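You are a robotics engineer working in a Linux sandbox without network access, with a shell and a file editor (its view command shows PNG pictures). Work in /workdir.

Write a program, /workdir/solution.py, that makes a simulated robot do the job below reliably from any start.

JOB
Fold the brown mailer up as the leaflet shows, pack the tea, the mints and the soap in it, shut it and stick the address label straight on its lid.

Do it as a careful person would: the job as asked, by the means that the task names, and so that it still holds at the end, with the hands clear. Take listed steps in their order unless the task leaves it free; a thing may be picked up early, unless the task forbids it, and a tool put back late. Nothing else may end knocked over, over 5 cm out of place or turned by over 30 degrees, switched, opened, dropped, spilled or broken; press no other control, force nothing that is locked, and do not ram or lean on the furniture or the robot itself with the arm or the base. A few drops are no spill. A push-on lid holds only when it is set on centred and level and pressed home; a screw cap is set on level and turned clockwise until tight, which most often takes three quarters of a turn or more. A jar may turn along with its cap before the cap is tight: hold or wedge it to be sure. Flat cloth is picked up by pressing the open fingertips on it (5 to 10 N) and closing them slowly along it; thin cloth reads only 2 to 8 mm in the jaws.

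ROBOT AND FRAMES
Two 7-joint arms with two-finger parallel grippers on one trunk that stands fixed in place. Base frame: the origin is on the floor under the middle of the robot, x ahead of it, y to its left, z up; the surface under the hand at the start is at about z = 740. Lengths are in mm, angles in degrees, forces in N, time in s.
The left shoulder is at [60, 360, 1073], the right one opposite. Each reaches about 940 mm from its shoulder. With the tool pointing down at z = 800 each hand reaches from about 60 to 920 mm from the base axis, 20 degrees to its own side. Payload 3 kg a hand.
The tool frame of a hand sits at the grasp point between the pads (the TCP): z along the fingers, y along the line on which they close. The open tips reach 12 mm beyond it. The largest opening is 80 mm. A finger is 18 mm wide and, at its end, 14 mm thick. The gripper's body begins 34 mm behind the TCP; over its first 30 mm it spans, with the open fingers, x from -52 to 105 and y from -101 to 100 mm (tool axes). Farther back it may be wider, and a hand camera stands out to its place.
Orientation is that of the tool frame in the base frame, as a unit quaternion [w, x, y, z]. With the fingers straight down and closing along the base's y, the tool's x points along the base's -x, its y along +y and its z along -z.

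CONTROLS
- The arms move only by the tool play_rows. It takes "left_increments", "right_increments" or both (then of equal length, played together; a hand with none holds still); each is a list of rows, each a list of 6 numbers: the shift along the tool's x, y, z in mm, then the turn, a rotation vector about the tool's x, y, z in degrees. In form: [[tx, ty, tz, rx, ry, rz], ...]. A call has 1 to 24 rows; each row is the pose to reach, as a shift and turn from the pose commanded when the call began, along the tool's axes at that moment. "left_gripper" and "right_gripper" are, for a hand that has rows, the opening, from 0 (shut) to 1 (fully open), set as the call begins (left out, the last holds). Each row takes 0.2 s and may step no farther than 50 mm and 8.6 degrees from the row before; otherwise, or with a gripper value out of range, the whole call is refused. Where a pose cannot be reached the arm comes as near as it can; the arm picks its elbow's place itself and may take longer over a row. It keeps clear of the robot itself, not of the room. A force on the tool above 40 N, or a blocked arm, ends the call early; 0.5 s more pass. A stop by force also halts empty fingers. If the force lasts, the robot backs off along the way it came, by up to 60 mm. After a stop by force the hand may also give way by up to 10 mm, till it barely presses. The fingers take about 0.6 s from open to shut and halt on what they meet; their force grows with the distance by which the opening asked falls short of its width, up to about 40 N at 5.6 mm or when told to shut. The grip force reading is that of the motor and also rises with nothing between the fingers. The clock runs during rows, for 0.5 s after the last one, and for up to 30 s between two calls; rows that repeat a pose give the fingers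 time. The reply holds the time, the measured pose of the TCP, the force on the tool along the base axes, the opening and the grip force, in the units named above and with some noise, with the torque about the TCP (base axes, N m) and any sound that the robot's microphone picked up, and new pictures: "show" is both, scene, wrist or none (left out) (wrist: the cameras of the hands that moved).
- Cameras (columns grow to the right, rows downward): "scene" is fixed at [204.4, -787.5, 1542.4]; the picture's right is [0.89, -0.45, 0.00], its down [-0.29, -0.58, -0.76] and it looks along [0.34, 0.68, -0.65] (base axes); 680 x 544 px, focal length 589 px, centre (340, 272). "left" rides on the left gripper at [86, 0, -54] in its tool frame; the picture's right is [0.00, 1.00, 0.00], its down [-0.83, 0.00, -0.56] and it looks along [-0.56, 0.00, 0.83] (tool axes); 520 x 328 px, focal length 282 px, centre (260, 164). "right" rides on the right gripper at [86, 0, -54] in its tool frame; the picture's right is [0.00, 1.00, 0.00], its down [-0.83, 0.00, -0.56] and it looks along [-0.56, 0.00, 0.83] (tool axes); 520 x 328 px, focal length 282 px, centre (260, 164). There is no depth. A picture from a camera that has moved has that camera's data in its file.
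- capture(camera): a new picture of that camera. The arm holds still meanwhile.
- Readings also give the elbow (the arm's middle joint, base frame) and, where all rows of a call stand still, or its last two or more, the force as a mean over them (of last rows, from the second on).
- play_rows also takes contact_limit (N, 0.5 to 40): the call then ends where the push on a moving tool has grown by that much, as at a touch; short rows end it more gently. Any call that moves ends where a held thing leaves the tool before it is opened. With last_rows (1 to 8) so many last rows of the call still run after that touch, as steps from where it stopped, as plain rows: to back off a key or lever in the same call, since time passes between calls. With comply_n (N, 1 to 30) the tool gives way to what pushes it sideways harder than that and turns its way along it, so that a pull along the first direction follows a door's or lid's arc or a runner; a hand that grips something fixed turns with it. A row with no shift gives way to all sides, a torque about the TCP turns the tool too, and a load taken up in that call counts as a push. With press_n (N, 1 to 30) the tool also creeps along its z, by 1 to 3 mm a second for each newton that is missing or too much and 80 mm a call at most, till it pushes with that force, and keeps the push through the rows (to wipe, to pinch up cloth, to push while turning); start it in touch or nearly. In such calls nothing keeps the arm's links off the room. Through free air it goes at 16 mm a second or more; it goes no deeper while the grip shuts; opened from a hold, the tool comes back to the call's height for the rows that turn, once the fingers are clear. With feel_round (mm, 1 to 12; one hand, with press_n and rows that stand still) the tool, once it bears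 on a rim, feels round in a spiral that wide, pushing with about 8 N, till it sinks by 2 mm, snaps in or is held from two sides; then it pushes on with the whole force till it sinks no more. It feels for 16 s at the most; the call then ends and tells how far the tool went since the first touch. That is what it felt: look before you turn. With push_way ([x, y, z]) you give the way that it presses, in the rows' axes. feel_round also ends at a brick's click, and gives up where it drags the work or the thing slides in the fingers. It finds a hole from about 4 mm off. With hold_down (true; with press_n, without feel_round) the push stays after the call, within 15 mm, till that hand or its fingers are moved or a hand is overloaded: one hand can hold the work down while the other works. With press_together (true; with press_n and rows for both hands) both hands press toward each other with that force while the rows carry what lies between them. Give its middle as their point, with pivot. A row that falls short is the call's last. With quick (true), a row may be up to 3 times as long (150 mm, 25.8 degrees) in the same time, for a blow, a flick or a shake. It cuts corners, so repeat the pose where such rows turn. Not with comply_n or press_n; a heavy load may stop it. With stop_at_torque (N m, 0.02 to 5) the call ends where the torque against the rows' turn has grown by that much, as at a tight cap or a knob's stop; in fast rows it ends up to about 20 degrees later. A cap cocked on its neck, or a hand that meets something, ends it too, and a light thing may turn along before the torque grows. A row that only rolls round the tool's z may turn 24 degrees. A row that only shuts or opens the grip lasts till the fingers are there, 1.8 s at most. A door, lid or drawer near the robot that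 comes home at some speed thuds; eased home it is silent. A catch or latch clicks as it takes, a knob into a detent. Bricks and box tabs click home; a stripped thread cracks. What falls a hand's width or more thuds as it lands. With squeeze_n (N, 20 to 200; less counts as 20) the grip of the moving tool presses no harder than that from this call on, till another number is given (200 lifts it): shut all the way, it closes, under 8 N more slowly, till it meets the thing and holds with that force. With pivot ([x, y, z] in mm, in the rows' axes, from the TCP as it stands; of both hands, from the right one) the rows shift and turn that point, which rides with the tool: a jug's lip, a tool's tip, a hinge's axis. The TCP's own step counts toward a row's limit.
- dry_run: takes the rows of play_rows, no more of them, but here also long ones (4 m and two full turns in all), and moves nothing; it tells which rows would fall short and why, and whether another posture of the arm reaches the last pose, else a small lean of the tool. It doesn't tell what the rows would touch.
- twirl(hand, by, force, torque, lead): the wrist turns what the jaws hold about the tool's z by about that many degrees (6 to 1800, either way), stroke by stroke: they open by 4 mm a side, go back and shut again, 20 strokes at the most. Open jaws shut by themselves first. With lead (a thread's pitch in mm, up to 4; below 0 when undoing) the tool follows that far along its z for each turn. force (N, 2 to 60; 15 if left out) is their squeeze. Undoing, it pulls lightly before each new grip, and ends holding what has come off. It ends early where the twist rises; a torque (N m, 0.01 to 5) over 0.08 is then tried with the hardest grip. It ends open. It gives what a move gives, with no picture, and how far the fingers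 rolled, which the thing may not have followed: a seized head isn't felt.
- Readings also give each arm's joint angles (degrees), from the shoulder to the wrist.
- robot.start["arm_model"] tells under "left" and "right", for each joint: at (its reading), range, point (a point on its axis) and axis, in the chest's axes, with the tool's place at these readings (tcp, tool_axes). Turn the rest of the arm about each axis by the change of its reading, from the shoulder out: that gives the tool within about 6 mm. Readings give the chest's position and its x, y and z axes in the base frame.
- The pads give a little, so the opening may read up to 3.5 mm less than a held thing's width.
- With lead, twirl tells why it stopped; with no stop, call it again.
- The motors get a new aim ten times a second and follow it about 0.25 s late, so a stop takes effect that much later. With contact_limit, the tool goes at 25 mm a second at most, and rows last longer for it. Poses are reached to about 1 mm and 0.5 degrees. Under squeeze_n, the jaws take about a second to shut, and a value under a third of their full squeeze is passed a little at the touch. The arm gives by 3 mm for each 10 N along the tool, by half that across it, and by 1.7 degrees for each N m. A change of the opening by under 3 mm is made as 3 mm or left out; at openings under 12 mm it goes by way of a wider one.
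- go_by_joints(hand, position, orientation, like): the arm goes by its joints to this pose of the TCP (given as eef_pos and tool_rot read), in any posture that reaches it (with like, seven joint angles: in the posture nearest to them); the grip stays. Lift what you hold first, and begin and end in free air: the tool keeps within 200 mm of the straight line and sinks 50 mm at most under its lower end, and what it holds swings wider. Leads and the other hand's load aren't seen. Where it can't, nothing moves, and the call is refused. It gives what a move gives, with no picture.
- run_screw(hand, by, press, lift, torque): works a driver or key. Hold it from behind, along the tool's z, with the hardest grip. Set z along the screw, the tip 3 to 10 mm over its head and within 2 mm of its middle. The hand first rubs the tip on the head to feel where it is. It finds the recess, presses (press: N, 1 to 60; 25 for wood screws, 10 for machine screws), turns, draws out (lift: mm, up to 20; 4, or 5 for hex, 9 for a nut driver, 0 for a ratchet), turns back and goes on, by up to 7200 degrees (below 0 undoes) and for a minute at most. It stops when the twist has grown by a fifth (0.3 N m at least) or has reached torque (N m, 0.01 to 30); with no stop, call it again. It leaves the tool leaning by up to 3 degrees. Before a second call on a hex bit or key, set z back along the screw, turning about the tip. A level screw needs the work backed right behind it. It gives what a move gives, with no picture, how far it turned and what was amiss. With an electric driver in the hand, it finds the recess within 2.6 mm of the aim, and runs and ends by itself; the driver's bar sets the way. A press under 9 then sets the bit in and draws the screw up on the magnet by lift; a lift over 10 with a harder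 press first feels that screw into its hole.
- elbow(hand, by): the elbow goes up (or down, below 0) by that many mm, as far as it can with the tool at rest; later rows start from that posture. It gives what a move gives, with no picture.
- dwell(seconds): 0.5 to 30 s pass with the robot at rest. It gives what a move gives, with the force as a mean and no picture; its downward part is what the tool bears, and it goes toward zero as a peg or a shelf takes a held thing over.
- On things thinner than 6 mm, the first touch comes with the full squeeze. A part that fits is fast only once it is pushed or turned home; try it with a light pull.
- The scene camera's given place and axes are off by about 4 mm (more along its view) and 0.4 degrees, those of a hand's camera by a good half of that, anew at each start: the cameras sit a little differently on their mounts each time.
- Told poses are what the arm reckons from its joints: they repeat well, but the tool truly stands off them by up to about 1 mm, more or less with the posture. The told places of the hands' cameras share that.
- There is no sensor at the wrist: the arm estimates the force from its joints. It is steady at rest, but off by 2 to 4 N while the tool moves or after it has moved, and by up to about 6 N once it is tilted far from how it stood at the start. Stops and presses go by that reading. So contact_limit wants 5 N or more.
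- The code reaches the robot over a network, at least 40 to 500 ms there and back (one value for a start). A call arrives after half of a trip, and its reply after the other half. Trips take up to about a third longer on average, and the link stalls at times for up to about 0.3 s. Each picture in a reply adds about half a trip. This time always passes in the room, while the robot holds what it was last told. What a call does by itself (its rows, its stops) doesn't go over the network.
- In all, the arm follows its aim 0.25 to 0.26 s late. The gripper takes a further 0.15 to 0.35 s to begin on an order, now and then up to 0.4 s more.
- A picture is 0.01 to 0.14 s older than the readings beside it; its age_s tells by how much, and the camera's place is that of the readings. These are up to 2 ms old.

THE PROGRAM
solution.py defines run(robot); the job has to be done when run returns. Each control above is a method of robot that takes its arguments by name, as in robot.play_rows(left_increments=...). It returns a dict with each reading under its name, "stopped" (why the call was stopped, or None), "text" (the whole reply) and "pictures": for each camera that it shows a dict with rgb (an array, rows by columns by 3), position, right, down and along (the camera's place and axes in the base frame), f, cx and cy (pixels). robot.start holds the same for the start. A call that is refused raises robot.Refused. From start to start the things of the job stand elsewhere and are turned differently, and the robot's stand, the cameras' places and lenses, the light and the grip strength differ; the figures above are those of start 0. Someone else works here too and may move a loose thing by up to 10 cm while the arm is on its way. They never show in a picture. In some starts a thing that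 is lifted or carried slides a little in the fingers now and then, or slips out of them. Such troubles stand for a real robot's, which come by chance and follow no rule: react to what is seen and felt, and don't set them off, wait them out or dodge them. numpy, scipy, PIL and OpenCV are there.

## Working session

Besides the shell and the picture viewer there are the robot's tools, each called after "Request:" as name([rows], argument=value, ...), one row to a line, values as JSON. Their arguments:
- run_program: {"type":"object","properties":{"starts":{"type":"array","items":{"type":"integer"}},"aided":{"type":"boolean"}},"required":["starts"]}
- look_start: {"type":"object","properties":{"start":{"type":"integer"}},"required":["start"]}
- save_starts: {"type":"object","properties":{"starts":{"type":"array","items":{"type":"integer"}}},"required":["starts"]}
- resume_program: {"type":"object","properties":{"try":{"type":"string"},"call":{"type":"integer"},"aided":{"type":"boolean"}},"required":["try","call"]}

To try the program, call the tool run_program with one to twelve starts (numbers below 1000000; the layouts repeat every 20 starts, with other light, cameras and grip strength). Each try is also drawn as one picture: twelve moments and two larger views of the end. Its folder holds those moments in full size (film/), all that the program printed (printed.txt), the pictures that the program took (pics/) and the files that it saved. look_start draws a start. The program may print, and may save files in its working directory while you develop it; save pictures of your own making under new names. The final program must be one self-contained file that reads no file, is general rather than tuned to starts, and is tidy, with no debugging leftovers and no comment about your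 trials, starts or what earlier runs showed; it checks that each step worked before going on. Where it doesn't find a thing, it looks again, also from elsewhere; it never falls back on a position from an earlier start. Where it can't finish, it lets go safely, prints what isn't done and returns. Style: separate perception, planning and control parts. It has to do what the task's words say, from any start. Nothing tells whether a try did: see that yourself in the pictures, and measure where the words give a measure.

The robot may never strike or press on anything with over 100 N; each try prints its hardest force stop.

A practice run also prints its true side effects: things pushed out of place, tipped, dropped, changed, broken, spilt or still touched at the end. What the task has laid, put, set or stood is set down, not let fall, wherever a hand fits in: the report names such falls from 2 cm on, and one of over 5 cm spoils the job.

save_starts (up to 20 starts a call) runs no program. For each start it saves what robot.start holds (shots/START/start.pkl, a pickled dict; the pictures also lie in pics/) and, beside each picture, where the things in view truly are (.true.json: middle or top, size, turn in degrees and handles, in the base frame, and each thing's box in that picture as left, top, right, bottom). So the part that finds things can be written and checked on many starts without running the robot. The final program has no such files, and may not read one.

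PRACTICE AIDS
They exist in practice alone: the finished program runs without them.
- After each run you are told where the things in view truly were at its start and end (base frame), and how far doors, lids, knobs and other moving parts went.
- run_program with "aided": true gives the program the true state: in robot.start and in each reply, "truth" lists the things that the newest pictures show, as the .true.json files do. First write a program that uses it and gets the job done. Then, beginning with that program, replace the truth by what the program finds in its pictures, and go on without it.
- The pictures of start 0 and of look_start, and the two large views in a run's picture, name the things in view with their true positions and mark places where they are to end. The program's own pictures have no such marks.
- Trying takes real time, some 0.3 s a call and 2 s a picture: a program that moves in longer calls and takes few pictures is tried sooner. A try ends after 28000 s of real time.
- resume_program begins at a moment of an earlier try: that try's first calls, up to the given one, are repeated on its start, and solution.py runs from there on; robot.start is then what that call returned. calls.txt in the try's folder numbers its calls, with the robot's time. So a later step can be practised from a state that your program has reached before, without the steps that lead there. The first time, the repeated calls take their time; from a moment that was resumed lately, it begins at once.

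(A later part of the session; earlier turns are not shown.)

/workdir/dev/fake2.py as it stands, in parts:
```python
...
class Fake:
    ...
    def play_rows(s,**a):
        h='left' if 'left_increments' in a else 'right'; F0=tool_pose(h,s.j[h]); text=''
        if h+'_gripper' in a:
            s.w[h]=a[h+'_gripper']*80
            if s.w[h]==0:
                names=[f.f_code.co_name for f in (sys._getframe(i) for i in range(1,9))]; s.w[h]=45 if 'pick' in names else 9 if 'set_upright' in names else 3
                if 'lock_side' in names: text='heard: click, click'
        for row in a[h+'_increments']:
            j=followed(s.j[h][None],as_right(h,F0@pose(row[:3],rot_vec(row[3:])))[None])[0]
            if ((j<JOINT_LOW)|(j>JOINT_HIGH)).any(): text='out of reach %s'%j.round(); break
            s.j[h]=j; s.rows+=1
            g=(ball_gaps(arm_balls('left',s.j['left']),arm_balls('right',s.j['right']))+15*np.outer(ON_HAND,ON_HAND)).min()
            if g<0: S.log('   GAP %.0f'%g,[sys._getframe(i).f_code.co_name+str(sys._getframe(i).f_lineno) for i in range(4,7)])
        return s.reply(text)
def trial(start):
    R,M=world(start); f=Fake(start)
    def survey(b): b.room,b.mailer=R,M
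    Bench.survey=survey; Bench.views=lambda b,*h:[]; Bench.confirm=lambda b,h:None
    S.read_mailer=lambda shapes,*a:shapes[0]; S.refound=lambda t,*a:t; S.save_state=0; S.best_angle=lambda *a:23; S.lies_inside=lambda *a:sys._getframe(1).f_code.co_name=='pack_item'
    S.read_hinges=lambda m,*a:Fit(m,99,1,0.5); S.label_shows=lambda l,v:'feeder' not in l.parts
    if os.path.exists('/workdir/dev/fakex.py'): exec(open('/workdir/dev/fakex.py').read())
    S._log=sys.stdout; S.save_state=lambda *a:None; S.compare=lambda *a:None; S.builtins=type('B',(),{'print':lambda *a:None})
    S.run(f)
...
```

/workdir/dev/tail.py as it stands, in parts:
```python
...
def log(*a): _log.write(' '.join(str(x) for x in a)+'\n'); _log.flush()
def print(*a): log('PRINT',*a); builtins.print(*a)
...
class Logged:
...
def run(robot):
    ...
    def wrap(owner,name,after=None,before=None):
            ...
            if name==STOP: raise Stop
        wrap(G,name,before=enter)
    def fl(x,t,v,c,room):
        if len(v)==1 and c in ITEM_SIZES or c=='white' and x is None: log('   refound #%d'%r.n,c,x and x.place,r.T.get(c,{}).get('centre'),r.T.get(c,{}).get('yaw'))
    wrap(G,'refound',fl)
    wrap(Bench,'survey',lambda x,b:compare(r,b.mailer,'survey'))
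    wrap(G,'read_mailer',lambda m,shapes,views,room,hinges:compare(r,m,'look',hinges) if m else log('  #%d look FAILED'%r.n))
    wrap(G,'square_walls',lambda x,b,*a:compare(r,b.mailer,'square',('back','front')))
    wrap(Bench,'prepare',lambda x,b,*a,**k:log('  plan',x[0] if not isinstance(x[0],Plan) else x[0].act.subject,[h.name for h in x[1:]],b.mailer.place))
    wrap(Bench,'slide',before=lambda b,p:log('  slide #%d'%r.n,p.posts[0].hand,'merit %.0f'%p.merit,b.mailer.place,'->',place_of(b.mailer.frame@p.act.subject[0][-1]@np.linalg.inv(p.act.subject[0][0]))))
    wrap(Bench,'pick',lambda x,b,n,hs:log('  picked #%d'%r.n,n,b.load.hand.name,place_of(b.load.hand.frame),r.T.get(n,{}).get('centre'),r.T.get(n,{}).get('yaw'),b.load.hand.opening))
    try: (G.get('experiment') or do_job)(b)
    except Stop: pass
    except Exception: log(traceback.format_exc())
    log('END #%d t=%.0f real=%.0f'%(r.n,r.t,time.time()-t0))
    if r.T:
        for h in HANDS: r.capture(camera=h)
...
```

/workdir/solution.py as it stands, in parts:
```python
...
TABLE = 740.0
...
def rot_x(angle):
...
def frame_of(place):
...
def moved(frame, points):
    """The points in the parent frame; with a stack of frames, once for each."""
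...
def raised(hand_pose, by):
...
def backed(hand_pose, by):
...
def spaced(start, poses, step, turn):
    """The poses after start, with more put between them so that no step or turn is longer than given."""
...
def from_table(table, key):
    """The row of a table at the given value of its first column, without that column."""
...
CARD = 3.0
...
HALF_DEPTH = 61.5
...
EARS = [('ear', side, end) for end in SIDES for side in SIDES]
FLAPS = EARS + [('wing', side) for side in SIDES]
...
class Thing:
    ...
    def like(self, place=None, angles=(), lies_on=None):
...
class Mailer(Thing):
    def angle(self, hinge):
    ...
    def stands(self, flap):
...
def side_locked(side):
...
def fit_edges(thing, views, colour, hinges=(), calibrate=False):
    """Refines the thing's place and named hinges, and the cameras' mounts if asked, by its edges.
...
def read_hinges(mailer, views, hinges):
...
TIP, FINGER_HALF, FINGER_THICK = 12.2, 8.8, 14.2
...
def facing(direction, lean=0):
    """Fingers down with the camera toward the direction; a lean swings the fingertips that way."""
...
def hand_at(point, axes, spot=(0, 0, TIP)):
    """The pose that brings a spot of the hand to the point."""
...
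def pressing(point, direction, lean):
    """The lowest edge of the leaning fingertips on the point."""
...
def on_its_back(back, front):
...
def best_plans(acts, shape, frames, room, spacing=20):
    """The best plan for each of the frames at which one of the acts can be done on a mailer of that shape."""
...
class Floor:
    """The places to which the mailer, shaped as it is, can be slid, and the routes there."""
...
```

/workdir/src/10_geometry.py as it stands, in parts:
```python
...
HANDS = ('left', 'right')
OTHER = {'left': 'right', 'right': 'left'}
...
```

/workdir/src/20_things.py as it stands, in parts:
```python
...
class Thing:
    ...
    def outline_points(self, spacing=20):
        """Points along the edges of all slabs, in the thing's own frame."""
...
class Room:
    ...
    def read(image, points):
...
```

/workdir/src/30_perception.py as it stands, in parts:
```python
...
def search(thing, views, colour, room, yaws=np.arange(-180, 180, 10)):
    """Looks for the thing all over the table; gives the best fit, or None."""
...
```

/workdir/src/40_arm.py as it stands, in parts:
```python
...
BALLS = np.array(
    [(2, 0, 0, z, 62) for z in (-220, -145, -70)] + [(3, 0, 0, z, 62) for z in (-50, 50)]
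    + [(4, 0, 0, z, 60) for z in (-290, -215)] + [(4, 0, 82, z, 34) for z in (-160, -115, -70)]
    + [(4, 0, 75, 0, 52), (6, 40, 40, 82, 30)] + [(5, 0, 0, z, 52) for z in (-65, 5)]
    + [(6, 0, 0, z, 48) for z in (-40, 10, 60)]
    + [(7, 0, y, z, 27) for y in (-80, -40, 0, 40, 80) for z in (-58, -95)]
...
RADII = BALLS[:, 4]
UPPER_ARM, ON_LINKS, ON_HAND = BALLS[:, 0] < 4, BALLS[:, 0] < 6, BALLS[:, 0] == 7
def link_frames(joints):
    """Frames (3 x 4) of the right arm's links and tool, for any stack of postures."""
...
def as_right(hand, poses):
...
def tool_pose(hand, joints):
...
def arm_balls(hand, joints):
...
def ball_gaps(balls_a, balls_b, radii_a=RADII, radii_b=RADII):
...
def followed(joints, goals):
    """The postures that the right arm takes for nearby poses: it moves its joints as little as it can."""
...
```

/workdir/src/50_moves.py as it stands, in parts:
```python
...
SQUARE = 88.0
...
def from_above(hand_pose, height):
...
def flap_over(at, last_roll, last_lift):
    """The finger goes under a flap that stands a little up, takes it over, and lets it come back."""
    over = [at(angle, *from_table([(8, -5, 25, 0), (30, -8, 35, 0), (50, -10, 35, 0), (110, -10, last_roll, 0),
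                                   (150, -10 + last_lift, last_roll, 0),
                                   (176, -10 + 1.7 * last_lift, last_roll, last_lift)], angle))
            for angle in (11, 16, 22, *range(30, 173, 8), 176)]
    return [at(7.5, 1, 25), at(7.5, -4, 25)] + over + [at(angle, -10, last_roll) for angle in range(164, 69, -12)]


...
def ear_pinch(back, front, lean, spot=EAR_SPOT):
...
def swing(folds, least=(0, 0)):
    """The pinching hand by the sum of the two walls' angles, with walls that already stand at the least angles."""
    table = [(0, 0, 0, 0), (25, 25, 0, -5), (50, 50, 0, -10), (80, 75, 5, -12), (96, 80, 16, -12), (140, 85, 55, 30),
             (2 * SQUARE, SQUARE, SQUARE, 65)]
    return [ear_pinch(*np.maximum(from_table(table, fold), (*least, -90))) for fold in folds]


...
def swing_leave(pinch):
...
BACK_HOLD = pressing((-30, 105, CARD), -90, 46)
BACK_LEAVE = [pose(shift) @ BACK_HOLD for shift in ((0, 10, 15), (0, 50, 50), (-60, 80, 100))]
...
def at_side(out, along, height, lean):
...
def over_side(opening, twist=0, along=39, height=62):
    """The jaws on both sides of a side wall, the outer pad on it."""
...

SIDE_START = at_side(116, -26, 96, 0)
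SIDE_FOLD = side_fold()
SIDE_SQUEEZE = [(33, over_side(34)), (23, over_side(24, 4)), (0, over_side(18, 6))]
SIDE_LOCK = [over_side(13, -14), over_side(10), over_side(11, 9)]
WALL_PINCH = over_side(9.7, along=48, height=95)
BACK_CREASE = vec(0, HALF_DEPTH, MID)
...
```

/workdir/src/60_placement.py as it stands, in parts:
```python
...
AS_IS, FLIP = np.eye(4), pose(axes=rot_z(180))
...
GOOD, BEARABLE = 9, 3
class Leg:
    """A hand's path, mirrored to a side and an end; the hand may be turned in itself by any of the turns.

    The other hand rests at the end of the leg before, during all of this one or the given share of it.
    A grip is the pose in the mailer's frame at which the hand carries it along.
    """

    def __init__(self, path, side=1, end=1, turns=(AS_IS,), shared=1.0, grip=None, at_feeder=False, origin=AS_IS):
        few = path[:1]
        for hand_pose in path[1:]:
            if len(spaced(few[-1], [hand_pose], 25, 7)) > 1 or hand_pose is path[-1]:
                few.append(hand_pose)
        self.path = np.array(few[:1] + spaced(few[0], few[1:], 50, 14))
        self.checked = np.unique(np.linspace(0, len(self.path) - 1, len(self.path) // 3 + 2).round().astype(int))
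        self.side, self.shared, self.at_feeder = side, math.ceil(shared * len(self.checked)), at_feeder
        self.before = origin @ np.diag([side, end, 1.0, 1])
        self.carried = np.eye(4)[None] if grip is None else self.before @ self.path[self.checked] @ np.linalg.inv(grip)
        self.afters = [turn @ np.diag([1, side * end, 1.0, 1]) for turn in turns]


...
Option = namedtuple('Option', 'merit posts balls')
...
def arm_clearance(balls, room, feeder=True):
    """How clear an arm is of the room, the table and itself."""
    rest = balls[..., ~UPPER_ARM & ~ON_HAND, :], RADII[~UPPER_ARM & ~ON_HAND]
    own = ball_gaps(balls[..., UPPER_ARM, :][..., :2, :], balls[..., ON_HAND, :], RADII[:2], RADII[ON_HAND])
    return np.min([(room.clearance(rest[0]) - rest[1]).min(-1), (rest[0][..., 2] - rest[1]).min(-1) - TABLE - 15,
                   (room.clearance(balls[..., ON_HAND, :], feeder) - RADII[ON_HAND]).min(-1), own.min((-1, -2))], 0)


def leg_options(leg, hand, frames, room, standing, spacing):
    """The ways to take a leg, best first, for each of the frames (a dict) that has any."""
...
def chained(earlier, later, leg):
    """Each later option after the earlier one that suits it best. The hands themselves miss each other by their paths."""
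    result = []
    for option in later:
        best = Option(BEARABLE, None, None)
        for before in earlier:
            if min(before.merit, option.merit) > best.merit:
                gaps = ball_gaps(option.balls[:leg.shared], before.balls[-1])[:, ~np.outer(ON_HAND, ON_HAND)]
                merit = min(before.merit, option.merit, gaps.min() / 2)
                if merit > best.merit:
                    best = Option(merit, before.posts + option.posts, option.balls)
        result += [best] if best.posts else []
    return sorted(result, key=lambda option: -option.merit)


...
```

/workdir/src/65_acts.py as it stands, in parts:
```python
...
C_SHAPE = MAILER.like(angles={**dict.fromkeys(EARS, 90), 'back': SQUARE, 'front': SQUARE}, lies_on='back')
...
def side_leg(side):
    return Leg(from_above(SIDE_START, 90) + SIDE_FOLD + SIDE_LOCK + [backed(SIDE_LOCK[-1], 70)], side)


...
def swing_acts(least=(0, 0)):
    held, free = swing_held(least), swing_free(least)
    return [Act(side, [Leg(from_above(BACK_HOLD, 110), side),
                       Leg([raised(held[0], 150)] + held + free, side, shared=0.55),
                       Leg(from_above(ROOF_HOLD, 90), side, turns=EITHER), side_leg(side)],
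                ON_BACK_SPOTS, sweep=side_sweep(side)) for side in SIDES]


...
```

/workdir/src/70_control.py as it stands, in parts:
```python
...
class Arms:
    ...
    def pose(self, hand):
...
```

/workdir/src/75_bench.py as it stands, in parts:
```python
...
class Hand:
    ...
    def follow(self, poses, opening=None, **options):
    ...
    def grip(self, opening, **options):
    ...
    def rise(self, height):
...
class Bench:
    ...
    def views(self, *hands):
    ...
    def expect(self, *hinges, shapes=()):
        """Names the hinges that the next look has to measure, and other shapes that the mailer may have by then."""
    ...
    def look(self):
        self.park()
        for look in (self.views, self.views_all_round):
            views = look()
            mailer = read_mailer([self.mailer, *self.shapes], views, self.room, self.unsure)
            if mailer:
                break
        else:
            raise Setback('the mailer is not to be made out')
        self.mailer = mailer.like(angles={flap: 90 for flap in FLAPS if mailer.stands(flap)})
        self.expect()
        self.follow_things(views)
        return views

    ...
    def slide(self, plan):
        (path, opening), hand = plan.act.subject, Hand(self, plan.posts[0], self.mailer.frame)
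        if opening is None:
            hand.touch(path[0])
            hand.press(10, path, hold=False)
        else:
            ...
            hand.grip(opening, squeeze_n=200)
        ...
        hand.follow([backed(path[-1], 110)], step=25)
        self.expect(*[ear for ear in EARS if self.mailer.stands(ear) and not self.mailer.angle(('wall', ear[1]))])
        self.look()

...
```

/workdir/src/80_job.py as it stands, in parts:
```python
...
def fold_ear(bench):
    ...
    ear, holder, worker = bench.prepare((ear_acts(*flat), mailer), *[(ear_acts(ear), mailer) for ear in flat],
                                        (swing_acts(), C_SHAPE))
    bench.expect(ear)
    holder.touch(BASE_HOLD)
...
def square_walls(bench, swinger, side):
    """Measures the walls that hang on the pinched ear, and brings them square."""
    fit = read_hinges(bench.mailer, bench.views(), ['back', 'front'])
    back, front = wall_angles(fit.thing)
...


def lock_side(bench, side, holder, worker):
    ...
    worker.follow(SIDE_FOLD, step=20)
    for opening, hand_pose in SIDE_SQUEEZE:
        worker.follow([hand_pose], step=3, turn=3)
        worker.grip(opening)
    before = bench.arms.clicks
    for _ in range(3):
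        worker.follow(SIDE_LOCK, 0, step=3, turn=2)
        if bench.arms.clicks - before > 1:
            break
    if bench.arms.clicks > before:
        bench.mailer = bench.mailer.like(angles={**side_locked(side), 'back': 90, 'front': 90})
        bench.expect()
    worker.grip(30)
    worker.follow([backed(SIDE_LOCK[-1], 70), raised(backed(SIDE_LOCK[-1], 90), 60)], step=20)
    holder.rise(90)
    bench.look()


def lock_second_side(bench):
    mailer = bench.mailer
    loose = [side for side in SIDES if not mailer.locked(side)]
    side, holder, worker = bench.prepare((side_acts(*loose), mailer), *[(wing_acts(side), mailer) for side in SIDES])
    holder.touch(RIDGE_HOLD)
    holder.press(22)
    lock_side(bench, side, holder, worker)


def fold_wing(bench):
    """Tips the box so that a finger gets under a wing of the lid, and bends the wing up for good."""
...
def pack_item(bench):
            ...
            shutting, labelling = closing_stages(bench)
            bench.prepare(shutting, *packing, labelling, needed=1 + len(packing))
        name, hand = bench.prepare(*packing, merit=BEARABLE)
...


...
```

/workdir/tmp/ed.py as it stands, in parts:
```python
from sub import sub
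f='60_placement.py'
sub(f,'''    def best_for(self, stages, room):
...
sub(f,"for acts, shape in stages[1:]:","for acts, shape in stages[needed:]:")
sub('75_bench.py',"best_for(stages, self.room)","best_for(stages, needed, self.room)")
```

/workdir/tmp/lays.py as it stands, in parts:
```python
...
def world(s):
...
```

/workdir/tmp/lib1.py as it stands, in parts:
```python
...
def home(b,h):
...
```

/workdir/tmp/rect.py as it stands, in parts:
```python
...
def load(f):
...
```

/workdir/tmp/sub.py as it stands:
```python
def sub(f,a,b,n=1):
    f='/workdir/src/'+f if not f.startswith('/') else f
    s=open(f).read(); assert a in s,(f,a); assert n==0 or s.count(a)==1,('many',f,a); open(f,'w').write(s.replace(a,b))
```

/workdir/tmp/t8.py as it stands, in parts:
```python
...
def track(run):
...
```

```bash
cd /workdir
cat > tmp/t10.py <<'E'
from caps import *
import re
D=pickle.load(open('/workdir/runs/069_start0/dry.pkl','rb')); S=[]
for h,j,jo,d,text in D:
    m=re.search(r'\(row (\d+): ([^;]*); short by ([\d.]+) mm and ([\d.]+)',text); k=int(m[1]) if m else 25; why=m[2] if m else ''
    F=tool_pose(h,j); q=j; tr=[]
    for i in range(1,min(k,24)+1):
        q=followed(q[None],as_right(h,F@pose(d*i))[None])[0]; tr.append(q)
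    S.append((h,np.array([j]+tr),jo,why,float(m[3]) if m else 0,k))
pickle.dump(S,open('/workdir/tmp/dry2.pkl','wb'))
print(Counter(s[3] for s in S))
groups={'upper':range(0,3),'elb':range(3,5),'fore':range(5,7),'fthin':range(7,11),'wr':range(12,14),'l7':(11,14,15,16),'hand':range(17,len(BALLS))}
gi={i:g for g,r in groups.items() for i in r}
hit,ok={},{}
for h,tr,jo,why,short,k in S:
    O=arm_balls(OTHER[h],jo); G=ball_gaps(arm_balls(h,tr),O)
    if 'other arm' in why:
        g=G[-2]+(G[-1]-G[-2])*np.clip(1-short/12,0,1); a,b=np.unravel_index(g.argmin(),g.shape); hit.setdefault(tuple(sorted((gi[a],gi[b]))),[]).append(round(g.min()))
for k,v in hit.items(): print(k,sorted(v))
E
python tmp/t10.py
```

```text
Counter({'the arm would meet the other arm': 401, '': 37, 'the arm is stretched': 8, 'joint 1, 2 at its end (1 is at the shoulder)': 1, 'joint 5, 6 at its end (1 is at the shoulder)': 1})
('hand', 'l7') [-46, -43, -42, -40, -39, -38, -36, -36, -36, -34, -34, -33, -33, -32, -26, -26, -25, -25, -22, -22, -21, -21, -19, -17, -15, -14, -10, -10, -10, -10, -10, -9, -9, -9, -9, -8, -8, -8, -8, -8, -8, -8, -8, -7, -7, -7, -7, -7, -7, -6, -6, -6, -6, -6, -6, -6, -6, -6, -6, -5, -5, -5, -5, -5, -5, -5, -5, -4, -4, -4, -4, -4, -4, -4, -4, -4, -3, -3, -3, -3, -3, -3, -3, -2, -2, -2, -2, -2, -2, -2, -2, -1, -1, -1, -1, 0, 0, 0, 1, 1, 2, 2, 3, 4]
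('fthin', 'l7') [-66, -65, -57, -50, -48, -44, -39, -35, -26, -26, -25, -24, -21, -20, -20, -19, -19, -18, -16, -16, -8, -7, -6, -5, -3, -3, -1, 0, 0, 0, 0, 0, 1, 1, 1, 2, 2, 2, 2, 2, 2, 2, 2, 2, 2, 2, 2, 3, 3, 3, 3, 3, 3, 3, 3, 3, 4, 4, 4, 4, 5, 5, 5, 6, 6, 6, 6, 6, 6, 6, 7, 7, 7, 7, 8, 8, 8, 9, 9, 9, 9, 10, 10, 10, 10, 10, 12, 12, 15, 19, 36, 36, 43, 49, 51, 54, 58]
('hand', 'hand') [-48, -44, -44, -43, -43, -43, -42, -41, -41, -41, -40, -39, -39, -38, -37, -37, -37, -36, -36, -36, -36, -36, -36, -36, -35, -35, -35, -35, -34, -34, -34, -33, -33, -33, -32, -32, -31, -31, -31, -30, -30, -30, -29, -29, -29, -29, -28, -28, -28, -28, -27, -26, -26, -26, -25, -25, -25, -24, -24, -24, -23, -23, -22, -22, -22, -21, -21, -21, -21, -20, -20, -20, -18, -18, -17, -17, -16, -15, -14, -14, -14, -13, -12, -12, -12, -12, -11, -10, -9, -8, -7, -7, -6, -3, -3, -2, -2, -1, 1, 2, 7, 8, 12]
('fthin', 'fthin') [-46, -45, -32, -17, -17, -17, -14, -14, -11, -11, -10, -9, -8, -7, -7, -4, -2, 1, 8, 11, 14, 14, 14, 14]
('fthin', 'hand') [-32, -25, -20, -19, -11, -5, -5, -3, -2, -2, 0, 0, 1, 1, 2, 2, 3, 4, 5, 5, 5, 6, 6, 6, 7, 7, 7, 7, 7, 7, 8, 8, 8, 9, 10, 12, 12, 17]
('fthin', 'wr') [-37, -32, -6, -4, 2, 5]
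('l7', 'l7') [-7, -6, -4, -4, -3, -3, -3, -3, -2, -1, 0, 0, 0, 1, 1, 2, 2, 4]
('hand', 'upper') [79]
('l7', 'wr') [-59]
('elb', 'l7') [-1, 0]
('fore', 'l7') [5]
('fore', 'hand') [3]
('hand', 'wr') [-12, 3, 4, 4, 4]
```

```bash
cd /workdir && cat >> tmp/t10.py <<'E'
from t8 import track
J=track('066_start3')[209]
extra=[('right',np.array([J['r'],J['r']]),J['l'],'other arm',0,0)]
for h,tr,jo,why,short,k in S+extra:
    O=arm_balls(OTHER[h],jo); B=arm_balls(h,tr); B=B[-2]+(B[-1]-B[-2])*np.clip(1-short/12,0,1); G=ball_gaps(B,O)
    if 'other arm' in why and G.min()>15:
        Fo=link_frames(jo)[1]*np.array([1,1 if h=='left' else -1,1])[:,None]
        L=(B-Fo[:,3])@Fo[:,:3]; S2=np.array([(0,0,-65),(0,0,65)]); g=ball_gaps(L,S2,RADII,np.array([60,60])); a,b=np.unravel_index(g.argmin(),g.shape)
        print(round(G.min()),'shoulder gap',round(g.min()),a,b,L[a],B[a])
E
python tmp/t10.py | tail -12
```

```text
49 shoulder gap 11 27 1 [86.3 27.  69. ] [ 152.  -293.7 1081.7]
58 shoulder gap 9 25 1 [83.8 34.2 96.2] [ 153.3 -266.5 1074.1]
54 shoulder gap 7 17 1 [83.9 41.4 58.2] [ 155.1 -304.6 1067.5]
36 shoulder gap 23 27 1 [ 91.6 -22.5 104.3] [ 138.7 -258.  1129.4]
43 shoulder gap 17 25 1 [ 82.4   7.9 127.4] [ 142.7 -235.  1097.8]
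51 shoulder gap 18 25 1 [ 76.8  14.3 134.6] [ 140.2 -227.7 1089.7]
79 shoulder gap 6 26 1 [87.6 31.2 66.8] [ 154.8 -296.  1078.4]
17 shoulder gap 169 18 0 [  35.9   59.2 -311. ] [ 346.  -219.8 1067.3]
19 shoulder gap 40 11 0 [ -42.6   12.6 -187.1] [ 245.4 -330.4 1031.1]
36 shoulder gap 29 18 0 [ -17.2    3.6 -180.1] [ 236.7 -324.7 1056.9]
15 shoulder gap 270 10 1 [ -48.5 -149.4  413.7] [ 318.6   16.1 1176.3]
57 shoulder gap 21 14 1 [ 43.8 -11.6 186.3] [ 191.9  226.6 1033.3]
```

```bash
cd /workdir && cat > tmp/t11.py <<'E'
from caps import *
S=pickle.load(open('/workdir/tmp/dry2.pkl','rb')); c={}
for h,tr,jo,why,short,k in S:
    O=arm_balls(OTHER[h],jo); B=arm_balls(h,tr); B=B[-2]+(B[-1]-B[-2])*np.clip(1-short/12,0,1); G=ball_gaps(B,O)
    if 'other arm' in why and 4<G.min()<30: c.setdefault(tuple(sorted(map(int,np.unravel_index(G.argmin(),G.shape)))),[]).append(round(G.min()))
print(c)
E
python tmp/t11.py
```

```text
{(10, 14): [9, 6, 6, 8, 9, 8, 8, 7, 7, 6, 4, 5, 6, 6], (10, 29): [5, 7, 5, 7, 7, 4, 6, 8, 7, 8], (10, 16): [10, 4, 4, 7, 10, 6], (8, 14): [9], (10, 10): [14], (10, 11): [9, 6, 10, 12, 12, 10, 15], (10, 27): [6, 4, 6, 8, 12, 10], (10, 18): [17, 12, 7], (9, 14): [19, 6, 10], (27, 29): [8], (9, 15): [5], (6, 14): [5], (25, 34): [6], (17, 27): [12], (10, 17): [9, 6], (7, 10): [8], (8, 10): [14, 13], (9, 10): [11, 14], (10, 12): [5], (13, 27): [4]}
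```

```bash
cd /workdir && python - <<'E'
import sys; sys.path+=['tmp']
from sub import sub
sub('40_arm.py',"""    + [(4, 0, 0, z, 60) for z in (-290, -215)] + [(4, 0, 82, z, 34) for z in (-160, -115, -70)]
    + [(4, 0, 75, 0, 52), (6, 40, 40, 82, 30)]""","""    + [(1, 0, 0, z, 80) for z in (-65, 65)]
    + [(4, 0, 0, z, 60) for z in (-290, -215)] + [(4, 0, 82, z, 38) for z in (-160, -115, -70)]
    + [(4, 0, 75, 0, 62), (6, 40, 40, 82, 30)]""")
sub('60_placement.py',"- TABLE - 15,","- TABLE - 8,")
sub('60_placement.py',"""    The other hand rests at the end of the leg before, during all of this one or the given share of it.
    A grip is the pose in the mailer's frame at which the hand carries it along.
    \"\"\"

    def __init__(self, path, side=1, end=1, turns=(AS_IS,), shared=1.0, grip=None, at_feeder=False, origin=AS_IS):
        few = path[:1]
        for hand_pose in path[1:]:
            if len(spaced(few[-1], [hand_pose], 25, 7)) > 1 or hand_pose is path[-1]:
                few.append(hand_pose)
        self.path = np.array(few[:1] + spaced(few[0], few[1:], 50, 14))
        self.checked = np.unique(np.linspace(0, len(self.path) - 1, len(self.path) // 3 + 2).round().astype(int))
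        self.side, self.shared, self.at_feeder = side, math.ceil(shared * len(self.checked)), at_feeder
""","""    The other hand rests at the end of the leg before, or leaves from there, during all of this one or the given
    share of it. A grip is the pose in the mailer's frame at which the hand carries it along.
    \"\"\"

    def __init__(self, path, side=1, end=1, turns=(AS_IS,), leave=(), shared=1.0, grip=None, at_feeder=False, origin=AS_IS):
        few = path[:1]
        for hand_pose in path[1:]:
            if len(spaced(few[-1], [hand_pose], 25, 7)) > 1 or hand_pose is path[-1]:
                few.append(hand_pose)
        work = few[:1] + spaced(few[0], few[1:], 50, 14)
        samples = np.unique(np.linspace(0, len(work) - 1, len(work) // 3 + 2).round().astype(int))
        self.path = np.array(work + spaced(work[-1], leave, 80, 14))
        self.checked = np.r_[samples, len(work):len(self.path)]
        self.rest, self.shared, self.at_feeder = len(samples) - 1, math.ceil(shared * len(samples)), at_feeder
""")
sub('60_placement.py',"""                gaps = ball_gaps(option.balls[:leg.shared], before.balls[-1])[:, ~np.outer(ON_HAND, ON_HAND)]
                merit = min(before.merit, option.merit, gaps.min() / 2)
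                if merit > best.merit:
                    best = Option(merit, before.posts + option.posts, option.balls)""","""                gaps = ball_gaps(option.balls[:leg.shared], before.balls[:, None])[..., ~np.outer(ON_HAND, ON_HAND)]
                merit = min(before.merit, option.merit, gaps.min() / 2 - 2)
                if merit > best.merit:
                    best = Option(merit, before.posts + option.posts, option.balls[leg.rest:])""")
sub('65_acts.py',"""SIDE_FOLD + SIDE_LOCK + [backed(SIDE_LOCK[-1], 70)], side)""","""SIDE_FOLD + [twisted(twist) for twist in TWISTS] + SIDE_LEAVE, side)""")
sub('65_acts.py',"""[Leg(from_above(BACK_HOLD, 110), side),
                       Leg([raised(held[0], 150)] + held + free, side, shared=0.55),""","""[Leg(from_above(BACK_HOLD, 110), side, leave=BACK_LEAVE),
                       Leg([raised(held[0], 150)] + held + free, side, leave=swing_leave(free[-1]), shared=0.55),""")
sub('50_moves.py',"""SIDE_LOCK = [over_side(13, -14), over_side(10), over_side(11, 9)]
""","""TWISTS = (-12, 20)
SIDE_LEAVE = [over_side(24), backed(over_side(24), 45), raised(backed(over_side(24), 55), 70)]
""")
sub('50_moves.py',"""SIDE_START = at_side(116, -26, 96, 0)""","""def flat_width(twist):
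    \"\"\"What the twisted jaws read once the lining lies flat.\"\"\"
    return 9.3 + 0.33 * max(abs(twist) - 4, 0)


def twisted(twist):
    return over_side(flat_width(twist) + 1, twist)


SIDE_START = at_side(116, -26, 96, 0)""")
sub('50_moves.py',"""for angle in (11, 16, 22, *range(30, 173, 8), 176)]""","""for angle in (11, 16, 22, *range(30, 159, 8), 164, 168, 170, 172, 173.5, 175)]""")
sub('50_moves.py',"""    table = [(0, 0, 0, 0), (25, 25, 0, -5), (50, 50, 0, -10), (80, 75, 5, -12), (96, 80, 16, -12), (140, 85, 55, 30),
             (2 * SQUARE, SQUARE, SQUARE, 65)]
    return [ear_pinch(*np.maximum(from_table(table, fold), (*least, -90))) for fold in folds]""","""    table = [(0, 0, 0, 0), (25, 25, 0, -5), (50, 50, 0, -10), (80, 75, 5, -12), (96, 80, 16, -12), (140, 85, 55, 30),
             (2 * SQUARE, SQUARE, SQUARE, 65)]
    walls = [np.maximum(from_table(table, fold)[:2], least) for fold in folds]
    return [ear_pinch(back, front, from_table(table, back + front)[2]) for back, front in walls]""")
sub('80_job.py',"""    fit = read_hinges(bench.mailer, bench.views(), ['back', 'front'])""","""    fit = fit_edges(bench.mailer, bench.views(), 'card', ['back', 'front'])""")
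sub('80_job.py',"""    for opening, hand_pose in SIDE_SQUEEZE:
        worker.follow([hand_pose], step=3, turn=3)
        worker.grip(opening)
    before = bench.arms.clicks
    for _ in range(3):
        worker.follow(SIDE_LOCK, 0, step=3, turn=2)
        if bench.arms.clicks - before > 1:
            break
    if bench.arms.clicks > before:
        bench.mailer = bench.mailer.like(angles={**side_locked(side), 'back': 90, 'front': 90})
        bench.expect()
    worker.grip(30)
    worker.follow([backed(SIDE_LOCK[-1], 70), raised(backed(SIDE_LOCK[-1], 90), 60)], step=20)
    holder.rise(90)
    bench.look()
""","""    for opening, hand_pose in SIDE_SQUEEZE:
        worker.follow([hand_pose], step=3, turn=3)
        worker.grip(opening)
    if any(click_tabs(bench, worker) for _ in range(4)):
        bench.mailer = bench.mailer.like(angles={**side_locked(side), 'back': 90, 'front': 90})
        bench.expect()
    worker.follow(SIDE_LEAVE[:1], 24, step=4, turn=4)
    worker.follow(SIDE_LEAVE[1:], step=20)
    holder.rise(90)
    bench.look()


def click_tabs(bench, worker):
    \"\"\"Twisted one way, the jaws lift the lining's tabs over the base till it lies flat; the other way, they push them home.\"\"\"
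    clicks = bench.arms.clicks
    worker.follow([over_side(18, 6)], 19, step=3, turn=3)
    worker.grip(0)
    for twist in range(3, TWISTS[0] - 1, -3):
        worker.follow([twisted(twist)] * 2, step=3, turn=2)
        if worker.opening < flat_width(twist) + 1:
            break
    for twist in range(twist + 4, TWISTS[1] + 1, 3):
        worker.follow([twisted(twist)], step=3, turn=2)
        if bench.arms.clicks > clicks:
            return True
    return False
""")
sub('50_moves.py',"""SIDE_SQUEEZE = [(33, over_side(34)), (23, over_side(24, 4)), (0, over_side(18, 6))]""","""SIDE_SQUEEZE = [(33, over_side(34)), (23, over_side(24, 4))]""")
sub('80_job.py',"""                                        (swing_acts(), C_SHAPE))
    bench.expect(ear)""","""                                        (swing_acts(), C_SHAPE), merit=GOOD if len(flat) < len(EARS) else BEARABLE)
    bench.expect(ear)""")
sub('75_bench.py',"""        self.expect(*[ear for ear in EARS if self.mailer.stands(ear) and not self.mailer.angle(('wall', ear[1]))])
""","")
sub('75_bench.py',"""        self.mailer = mailer.like(angles={flap: 90 for flap in FLAPS if mailer.stands(flap)})
""","""        square = [flap for flap in FLAPS if mailer.stands(flap)] + ['lid', 'tuck'] * mailer.shut
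        self.mailer = mailer.like(angles=dict.fromkeys(square, 90))
""")
sub('80_job.py',"needed=1 + len(packing))","needed=2 + len(packing))")
E
./dv; sed -i "s/S.read_hinges=lambda m,\*a:Fit(m,99,1,0.5)/S.fit_edges=lambda m,*a:Fit(m,99,1,0.5)/" dev/fake2.py; cat > tmp/fkall.sh <<'E'
#!/bin/bash
# runs the offline dry run on all layouts with a frozen copy of solution.py
cd /workdir; mkdir -p tmp/fk/lib; cp solution.py tmp/fk/lib/solution.py
echo ${@:-$(seq 0 19)} | tr ' ' '\n' | PYTHONPATH=/workdir/tmp/fk/lib:$PYTHONPATH OMP_NUM_THREADS=1 xargs -P2 -I{} sh -c 'nice python dev/fake2.py {} > tmp/fk/{}.txt 2>&1'
E
time tmp/fkall.sh 3 7; cat tmp/fk/3.txt | cut -c1-150
```

```text
== fold_ear #0 t=0 real=0
  plan ('ear', 1, 1) ['left', 'right'] [328.  75. -96.]
== fold_ear #24 t=0 real=1
  picked #30 tea left [454. 366.  59.] None None 45
  picked #42 mints left [ 534.  253. -172.] None None 45
  slide #49 left merit 25 [328.  75. -96.] -> [460.  60. -20.]
  plan ('ear', -1, -1) ['left', 'right'] [460.  60. -20.]
== fold_ear #79 t=0 real=10
  plan ('ear', 1, -1) ['left', 'right'] [460.  60. -20.]
== fold_ear #98 t=0 real=10
  plan ('ear', -1, 1) ['right', 'left'] [460.  60. -20.]
== raise_walls #117 t=0 real=10
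  slide #117 right merit 22 [460.  60. -20.] -> [ 380.  100. -110.]
PRINT raise the walls: no place found at which the arms can do the next step
== raise_walls #127 t=0 real=15
PRINT raise the walls: no place found at which the arms can do the next step
== raise_walls #127 t=0 real=18
PRINT raise the walls: no place found at which the arms can do the next step
PRINT not done: raise the walls
PRINT not done: lock the second side wall
PRINT not done: fold 2 of the wings
PRINT not done: set the box upright
PRINT not done: pack the tea, mints, soap
PRINT not done: shut the lid
PRINT not done: take the label
PRINT not done: stick the label on
END #127 t=0 real=22
real	0m55.320s
user	1m14.080s
sys	0m2.672s
```

```bash
cd /workdir && cut -c1-150 tmp/fk/7.txt; cat tmp/lays.py; cat > tmp/t12.py <<'E'
import sys,time; sys.path+=['/workdir','/workdir/tmp']
import solution as S
from solution import *
from lays import world
R,M=world(int(sys.argv[1])); M=M.like(angles=dict.fromkeys(EARS,90)); Fl=Floor(M,R)
usable=(Fl.margins>12)&(Fl.costs<4000)&(Fl.places[:,2]%20==0)&(Fl.places[:,0]%60==40)&(Fl.places[:,1]%60==40)
fr={n:frame_of(Fl.places[n]) for n in np.nonzero(usable)[0]}
def stat(tag,acts):
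    P=best_plans(acts,C_SHAPE,fr,R); m=np.array([p.merit for p in P.values()]); print(tag,len(fr),'n',len(m),'>6',(m>6).sum(),'>9',(m>9).sum(),'max',m.max(initial=0).round(1))
A=swing_acts(); stat('all',A)
for i in range(3): stat('pair%d'%i,[a._replace(legs=a.legs[i:i+2]) for a in A])
for i in range(4): stat('leg%d'%i,[a._replace(legs=a.legs[i:i+1]) for a in A])
bl,sl=S.BACK_LEAVE,S.swing_leave
S.BACK_LEAVE=[]; stat('no back leave',swing_acts()); S.BACK_LEAVE=bl
S.swing_leave=lambda p:[]; stat('no swing leave',swing_acts()); S.swing_leave=lambda p:[backed(p,40)];  stat('short swing leave',swing_acts()); S.swing_leave=sl
S.TWISTS=(-6,15); stat('twists',swing_acts())
E
python tmp/t12.py 3
```

```text
== fold_ear #0 t=0 real=0
  plan ('ear', 1, -1) ['left', 'right'] [ 577. -140.   -2.]
== fold_ear #19 t=0 real=0
  plan ('ear', -1, 1) ['right', 'left'] [ 577. -140.   -2.]
== fold_ear #40 t=0 real=1
  plan ('ear', -1, -1) ['left', 'right'] [ 577. -140.   -2.]
== fold_ear #59 t=0 real=1
  slide #59 left merit 19 [ 577. -140.   -2.] -> [ 600. -120.   20.]
  plan ('ear', 1, 1) ['right', 'left'] [ 600. -120.   20.]
== raise_walls #86 t=0 real=5
  plan -1 ['left', 'right', 'left', 'right'] [ 600. -120.   20.]
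== raise_walls #157 t=0 real=6
PRINT raise the walls: no place found at which the arms can do the next step
== raise_walls #157 t=0 real=30
PRINT raise the walls: no place found at which the arms can do the next step
PRINT not done: raise the walls
PRINT not done: lock the second side wall
PRINT not done: fold 2 of the wings
PRINT not done: set the box upright
PRINT not done: pack the tea, mints, soap
PRINT not done: shut the lid
PRINT not done: take the label
PRINT not done: stick the label on
END #157 t=0 real=55
import sys,time; sys.path+=['/workdir','/workdir/tmp']
from solution import *
from truth import truth
EDGE=[373,333,177,217,327,230,267,377,223,283,180,283,232,277,225,277,383,283,383,297]
FOOT={9:((790,150),(820,-270)),0:((933,85),(877,-333)),1:((830,300),(830,-127)),3:((667,340),(743,-72)),7:((907,67),(923,-352)),11:((843,200),(837,-223)),15:((833,262),(823,-162)),16:((910,0),(893,-420)),17:((823,315),(807,-110)),18:((867,345),(917,-72)),19:((817,295),(877,-120))}
def world(s):
    T=truth(s); leaf=np.zeros(CELLS.shape[:2],np.uint8)
    if s in FOOT: a,b=map(np.array,FOOT[s]); P=np.array([a,b,b+(200,0),a+(200,0)],float)
    else: t=T['leaflet' if 'leaflet' in T else [k for k in T if 'leaf' in k][0]]; P=moved(frame_of((*t['centre'][:2],t['yaw'])),lifted(centred(t['size'][:2]),0))[:,:2]
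    cv2.fillPoly(leaf,[((P-CELLS[0,0])/CELL).round().astype(np.int32)[:,::-1].copy()],1)
    table=(CELLS[...,0]>EDGE[s])&(CELLS[...,0]<EDGE[s]+740)&(CELLS[...,1]<590)&(CELLS[...,1]>-650)
    R=Room(table,leaf>0); pl=lambda t:vec(*t['centre'][:2],t['yaw'])
    lab=pl(T['address label']) if 'address label' in T else vec(360,-290,-90)
    R.feeder=new_feeder().like(place_of(frame_of(lab)@pose((0,42,0))))
    R.items={n:new_item(n).like(pl(T[n])) for n in ITEM_SIZES}
    return R,MAILER.like(pl(T['brown mailer']))
def empty():
    return Room(CELLS[...,0]>150,CELLS[...,0]>1200)
EARSUP=dict.fromkeys(EARS,90)
def sidesup(*S): return {k:v for s in S for k,v in ((('wall',s),90),(('rim',s),80),(('lining',s),99.5))}
CSH=MAILER.like((0,0,0),{**EARSUP,'back':88,'front':88},'back')
BOX=CSH.like(angles=sidesup(-1,1)); WG=BOX.like(angles={('wing',1):90,('wing',-1):90}); UP=WG.like(lies_on='base'); SHUT=UP.like(angles={'lid':90,'tuck':90})
all 112 n 1 >6 0 >9 0 max 3.2
pair0 112 n 17 >6 9 >9 2 max 13.2
pair1 112 n 23 >6 11 >9 4 max 13.6
pair2 112 n 14 >6 11 >9 7 max 15.5
leg0 112 n 108 >6 107 >9 101 max 24.8
leg1 112 n 42 >6 33 >9 21 max 24.8
leg2 112 n 112 >6 112 >9 112 max 24.9
leg3 112 n 50 >6 44 >9 38 max 24.7
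no back leave 112 n 4 >6 2 >9 0 max 6.7
no swing leave 112 n 1 >6 0 >9 0 max 3.2
short swing leave 112 n 1 >6 0 >9 0 max 3.2
twists 112 n 1 >6 0 >9 0 max 3.2
```

```bash
cd /workdir && sed -i "s/if 'lock_side' in names: text='heard: click, click'/pass/; s/^        for row in a\[h+'_increments'\]:/        if 'click_tabs' in [sys._getframe(i).f_code.co_name for i in range(1,9)]: text='heard: click, click'\n&/" dev/fake2.py && python - <<'E'
import sys; sys.path+=['tmp']
from sub import sub
sub('60_placement.py',"gaps.min() / 2 - 2)","gaps.min() / 2)")
E
./dv; cat > tmp/t12.py <<'E'
import sys,time; sys.path+=['/workdir','/workdir/tmp']
import solution as S
from solution import *
from lays import world
R,M=world(int(sys.argv[1])); M=M.like(angles=dict.fromkeys(EARS,90)); Fl=Floor(M,R)
usable=(Fl.margins>12)&(Fl.costs<4000)&(Fl.places[:,2]%20==0)&(Fl.places[:,0]%40==20)&(Fl.places[:,1]%60==40)
fr={n:frame_of(Fl.places[n]) for n in np.nonzero(usable)[0]}
def stat(tag,acts,sp=20):
    t=time.time(); P=best_plans(acts,C_SHAPE,fr,R,sp); m=np.array([p.merit for p in P.values()]); print(tag,len(fr),'n',len(m),'>6',(m>6).sum(),'>9',(m>9).sum(),'max',m.max(initial=0).round(1),'%.1fs'%(time.time()-t))
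A=swing_acts(); stat('all',A); stat('fine',A,8)
def roof(x,lean,d=180): return hand_at(moved(on_its_back(SQUARE, SQUARE)['front'], (x, -HALF_DEPTH - 26.5, 0)),rot_x(180 - 2 * SQUARE) @ facing(d, lean), (FINGER_HALF, 0, TIP))
r0,b0=S.ROOF_HOLD,S.BACK_HOLD
for x,l in ((-25,-35),(-50,-20),(-50,-35),(-25,-50)):
    S.ROOF_HOLD=roof(x,l); stat('roof %d %d'%(x,l),swing_acts())
S.ROOF_HOLD=roof(-40,-35)
for l in (46,55,62):
    S.BACK_HOLD=pressing((-30,105,CARD),-90,l); S.BACK_LEAVE=[pose(shift) @ S.BACK_HOLD for shift in ((0, 10, 15), (0, 50, 50), (-60, 80, 100))]; stat('back %d'%l,swing_acts())
    S.BACK_LEAVE=S.BACK_LEAVE[:2]; stat('  short',swing_acts())
E
python tmp/t12.py 3 & python tmp/t12.py 1 > tmp/o1; wait; cat tmp/o1
```

```text
all 218 n 2 >6 0 >9 0 max 3.8 0.6s
fine 218 n 2 >6 0 >9 0 max 3.8 1.2s
roof -25 -35 218 n 2 >6 0 >9 0 max 3.8 0.5s
roof -50 -20 218 n 2 >6 0 >9 0 max 3.8 0.5s
roof -50 -35 218 n 3 >6 0 >9 0 max 3.8 0.5s
roof -25 -50 218 n 3 >6 0 >9 0 max 3.8 0.5s
back 46 218 n 3 >6 0 >9 0 max 3.8 0.5s
  short 218 n 3 >6 0 >9 0 max 3.8 0.5s
back 55 218 n 1 >6 0 >9 0 max 3.6 0.5s
  short 218 n 3 >6 0 >9 0 max 3.8 0.5s
back 62 218 n 1 >6 0 >9 0 max 3.6 0.5s
  short 218 n 1 >6 0 >9 0 max 3.6 0.5s
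all 595 n 27 >6 15 >9 6 max 16.3 1.7s
fine 595 n 31 >6 22 >9 9 max 16.4 5.0s
roof -25 -35 595 n 29 >6 17 >9 6 max 16.3 1.7s
roof -50 -20 595 n 28 >6 16 >9 6 max 16.3 1.7s
roof -50 -35 595 n 30 >6 17 >9 6 max 16.3 1.7s
roof -25 -50 595 n 29 >6 16 >9 6 max 16.3 1.7s
back 46 595 n 29 >6 17 >9 6 max 16.3 1.6s
  short 595 n 31 >6 20 >9 10 max 16.3 1.7s
back 55 595 n 19 >6 11 >9 2 max 15.5 1.6s
  short 595 n 24 >6 15 >9 6 max 15.5 1.6s
back 62 595 n 16 >6 8 >9 2 max 14.2 1.5s
  short 595 n 23 >6 14 >9 4 max 14.2 1.6s
```

```bash
cd /workdir && cat > tmp/t13.py <<'E'
exec(open('/workdir/tmp/t12.py').read().split("A=swing_acts()")[0])
A=swing_acts(); c=Counter(); out=C_SHAPE.outline_points(45); out=out[out[:,2]>30]
for a in A:
  for first in HANDS:
    O=[leg_options(l,h,fr,R,out,20) for l,h in zip(a.legs,[first,OTHER[first]]*2)]
    keys=[k for k in fr if all(k in o for o in O)]
    print(a.subject,first,[len(o) for o in O],len(keys))
    for k in keys:
      for i in range(3):
        best=(-999,)
        for p in O[i][k]:
            for q in O[i+1][k]:
                G=ball_gaps(q.balls[:a.legs[i+1].shared],p.balls[a.legs[i].rest:][:,None]); G=np.where(np.outer(ON_HAND,ON_HAND),999,G)
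                if G.min()>best[0]: best=(G.min(),*map(int,np.unravel_index(G.argmin(),G.shape)))
        if best[0]<12: c[(i,*best[1:])]+=1; c[('pair',i)]+=1
print(c.most_common(16)); print([(l.shared,l.rest,len(l.checked)) for l in A[0].legs])
E
python tmp/t13.py 3 & python tmp/t13.py 1 > tmp/o1; wait; cat tmp/o1
```

```text
-1 left [155, 12, 215, 9] 2
-1 right [112, 31, 180, 41] 10
1 left [166, 23, 210, 20] 5
1 right [102, 34, 182, 34] 0
[(('pair', 2), 15), (('pair', 1), 13), ((2, 0, 8, 9, 15), 6), ((1, 0, 0, 15, 7), 3), ((1, 3, 2, 9, 8), 2), ((0, 4, 1, 8, 4), 1), (('pair', 0), 1), ((2, 0, 1, 7, 16), 1), ((2, 0, 8, 8, 12), 1), ((1, 3, 2, 11, 8), 1), ((2, 0, 6, 3, 10), 1), ((1, 1, 0, 16, 3), 1), ((2, 0, 6, 3, 8), 1), ((1, 3, 0, 9, 8), 1), ((2, 0, 5, 3, 9), 1), ((1, 3, 2, 4, 16), 1)]
[(3, 2, 7), (5, 8, 12), (3, 2, 3), (11, 10, 11)]
-1 left [488, 37, 593, 61] 21
-1 right [251, 217, 380, 186] 84
1 left [499, 52, 587, 32] 12
1 right [243, 203, 390, 214] 11
[(('pair', 2), 97), (('pair', 1), 87), ((2, 0, 8, 9, 15), 22), ((1, 0, 0, 15, 7), 10), ((2, 0, 10, 9, 8), 10), (('pair', 0), 7), ((1, 1, 0, 16, 3), 6), ((2, 0, 1, 7, 16), 5), ((2, 0, 5, 4, 16), 5), ((2, 0, 8, 8, 12), 4), ((2, 0, 8, 11, 20), 3), ((2, 0, 6, 3, 8), 3), ((1, 3, 0, 12, 4), 3), ((1, 3, 2, 9, 8), 3), ((1, 3, 0, 16, 3), 3), ((1, 0, 0, 8, 3), 3)]
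[(3, 2, 7), (5, 8, 12), (3, 2, 3), (11, 10, 11)]
```

```bash
cd /workdir && python - <<'E'
import sys; sys.path+=['tmp']
from sub import sub
sub('/workdir/dev/tail.py',"""    wrap(Bench,'prepare',lambda x,b,*a,**k:log('  plan',x[0] if not isinstance(x[0],Plan) else x[0].act.subject,[h.name for h in x[1:]],b.mailer.place))""",
"""    wrap(Bench,'prepare',lambda x,b,*a,**k:log('  plan',x[0] if not isinstance(x[0],Plan) else x[0].act.subject,''.join(h.name[0] for h in x[1:]),b.mailer.place,'merit %.0f'%merits.get(id(x[1].post),0)))
    merits={}
    wrap(G,'best_plan',lambda p,*a:p and merits.update({id(p.posts[0]):p.merit}))""")
E
./dv; time tmp/fkall.sh; cat > tmp/fksum.py <<'E'
import re,sys
for i in (sys.argv[1:] or range(20)):
    out=[]
    for l in open(f'/workdir/tmp/fk/{i}.txt'):
        if l.startswith('=='): out.append({'fold_ear':'e','raise_walls':'W','lock_second_side':'S','fold_wing':'w','set_upright':'U','pack_item':'p','shut_lid':'L','take_label':'t','stick_label':'k'}[l.split()[1]])
        elif 'plan' in l and 'merit' in l: out[-1]+=l.split()[-1]+','
        elif 'slide' in l: out[-1]+='>'
        elif 'picked' in l and out[-1][0]!='p': out[-1]+='m'
        elif 'PRINT' in l and 'not done' not in l: out[-1]+='!'
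        elif 'GAP' in l and out[-1][-1]!='G': out[-1]+='G'
        elif 'Error' in l: out.append(l.strip())
        elif 'END' in l: out.append(l.split()[-1])
    print(i,' '.join(o.rstrip(',') for o in out))
E
python tmp/fksum.py
```

```text
0 e25 e25 e>25 e16 W14 S>18 wmmmmmmmm! wmmmmmmmm! wmmmmmmmm! real=16
1 e25 e25 em>16 e12 W12 S>14 w18 w>21 U21 p>19,15,15 p17,17 p25,25 L19 t17 k17 real=29
2 e11 e>25 e16 e14 W! W! W! real=19
3 e5 emm>25 e25 e12 W>! W! W! real=20
4 e25 em>23 e17 e13,! e13,! e13,! real=9
5 e23 e25 e14 e13 Wmmm! W>6 S>13 w13 w>14 U22 p22,! p>16,22,22 p25,25 p23,23 L16 t17 k17 real=37
6 e12 e10 em>24 e13 Wmmmmmmmm! Wmmmmmmmm! Wmmmmmmmm! real=55
7 e19 e25 e18 e>16 W16 S>20 w17 w11 U18 p>19,18,18 p25,25 p25,25 L19 t17,! t17,! t17,! real=16
8 e25 e25 e15 e>15 Wmm>9 S>m16 w9,G w>15 U19 p>15,25,25 p25,25 p22,22 L15 t! t! t! real=51
9 e25 e15 e>21 e13 W>9 S14 w16 w16 U10 p>15,19,19 p25,25 p19,19 L15 t17 k17 real=42
10 e17 e13 emmmmmmmm! emmmmmmmm! emmmmmmmm! real=35
11 e13,! e13,! e13,! real=1
12 em! e7 e>19 e25 e21 W>6 S>16 w17,! w>16 U23 p25 p25,25 p25,25 L>18 t17 k17 real=32
13 e17 e14 e12 e>17 Wm! W>9 S>14 w12 w11,G U16 p>18 p14,14 p23,23 L>19 t17 k17 real=52
14 e22 e19 e18 em>16 Wmm>11 S>15 w25 w25 U23 p>15,17,17 p25,25 p22,22 L15 t17 k17 real=37
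15 e25 e16 e10 e>19 W14 S>20 w17 wm11 U18 p>18,25,25 p25,25,! p25 p25,25 L18,! L18,! L18,! real=15
16 e20 e14,!G e12 e>13 W>m15 S>16 w21 w>19 U15 p>20,25,25 p25,25 p25,25 L20 t17 k17 real=32
17 e25 e20 e16 e>23 W12 S>20 w17 w11 U18 p>15,22,22 p25,25 p25,25 L15 t17 k17 real=17
18 e25 e23 e>25 e17 W>18 S>21 w25 w17 U23 p>20,16,16 p13,13 p15,15 L20 t17 k17 real=20
19 e25 e25 e>19 e11 W>m15 S>15 w19 w>21 U17 p>15,19,19 p16,16 p19,19 L15 t17 k17 real=38
real	5m6.774s
user	9m16.454s
sys	0m18.192s
```

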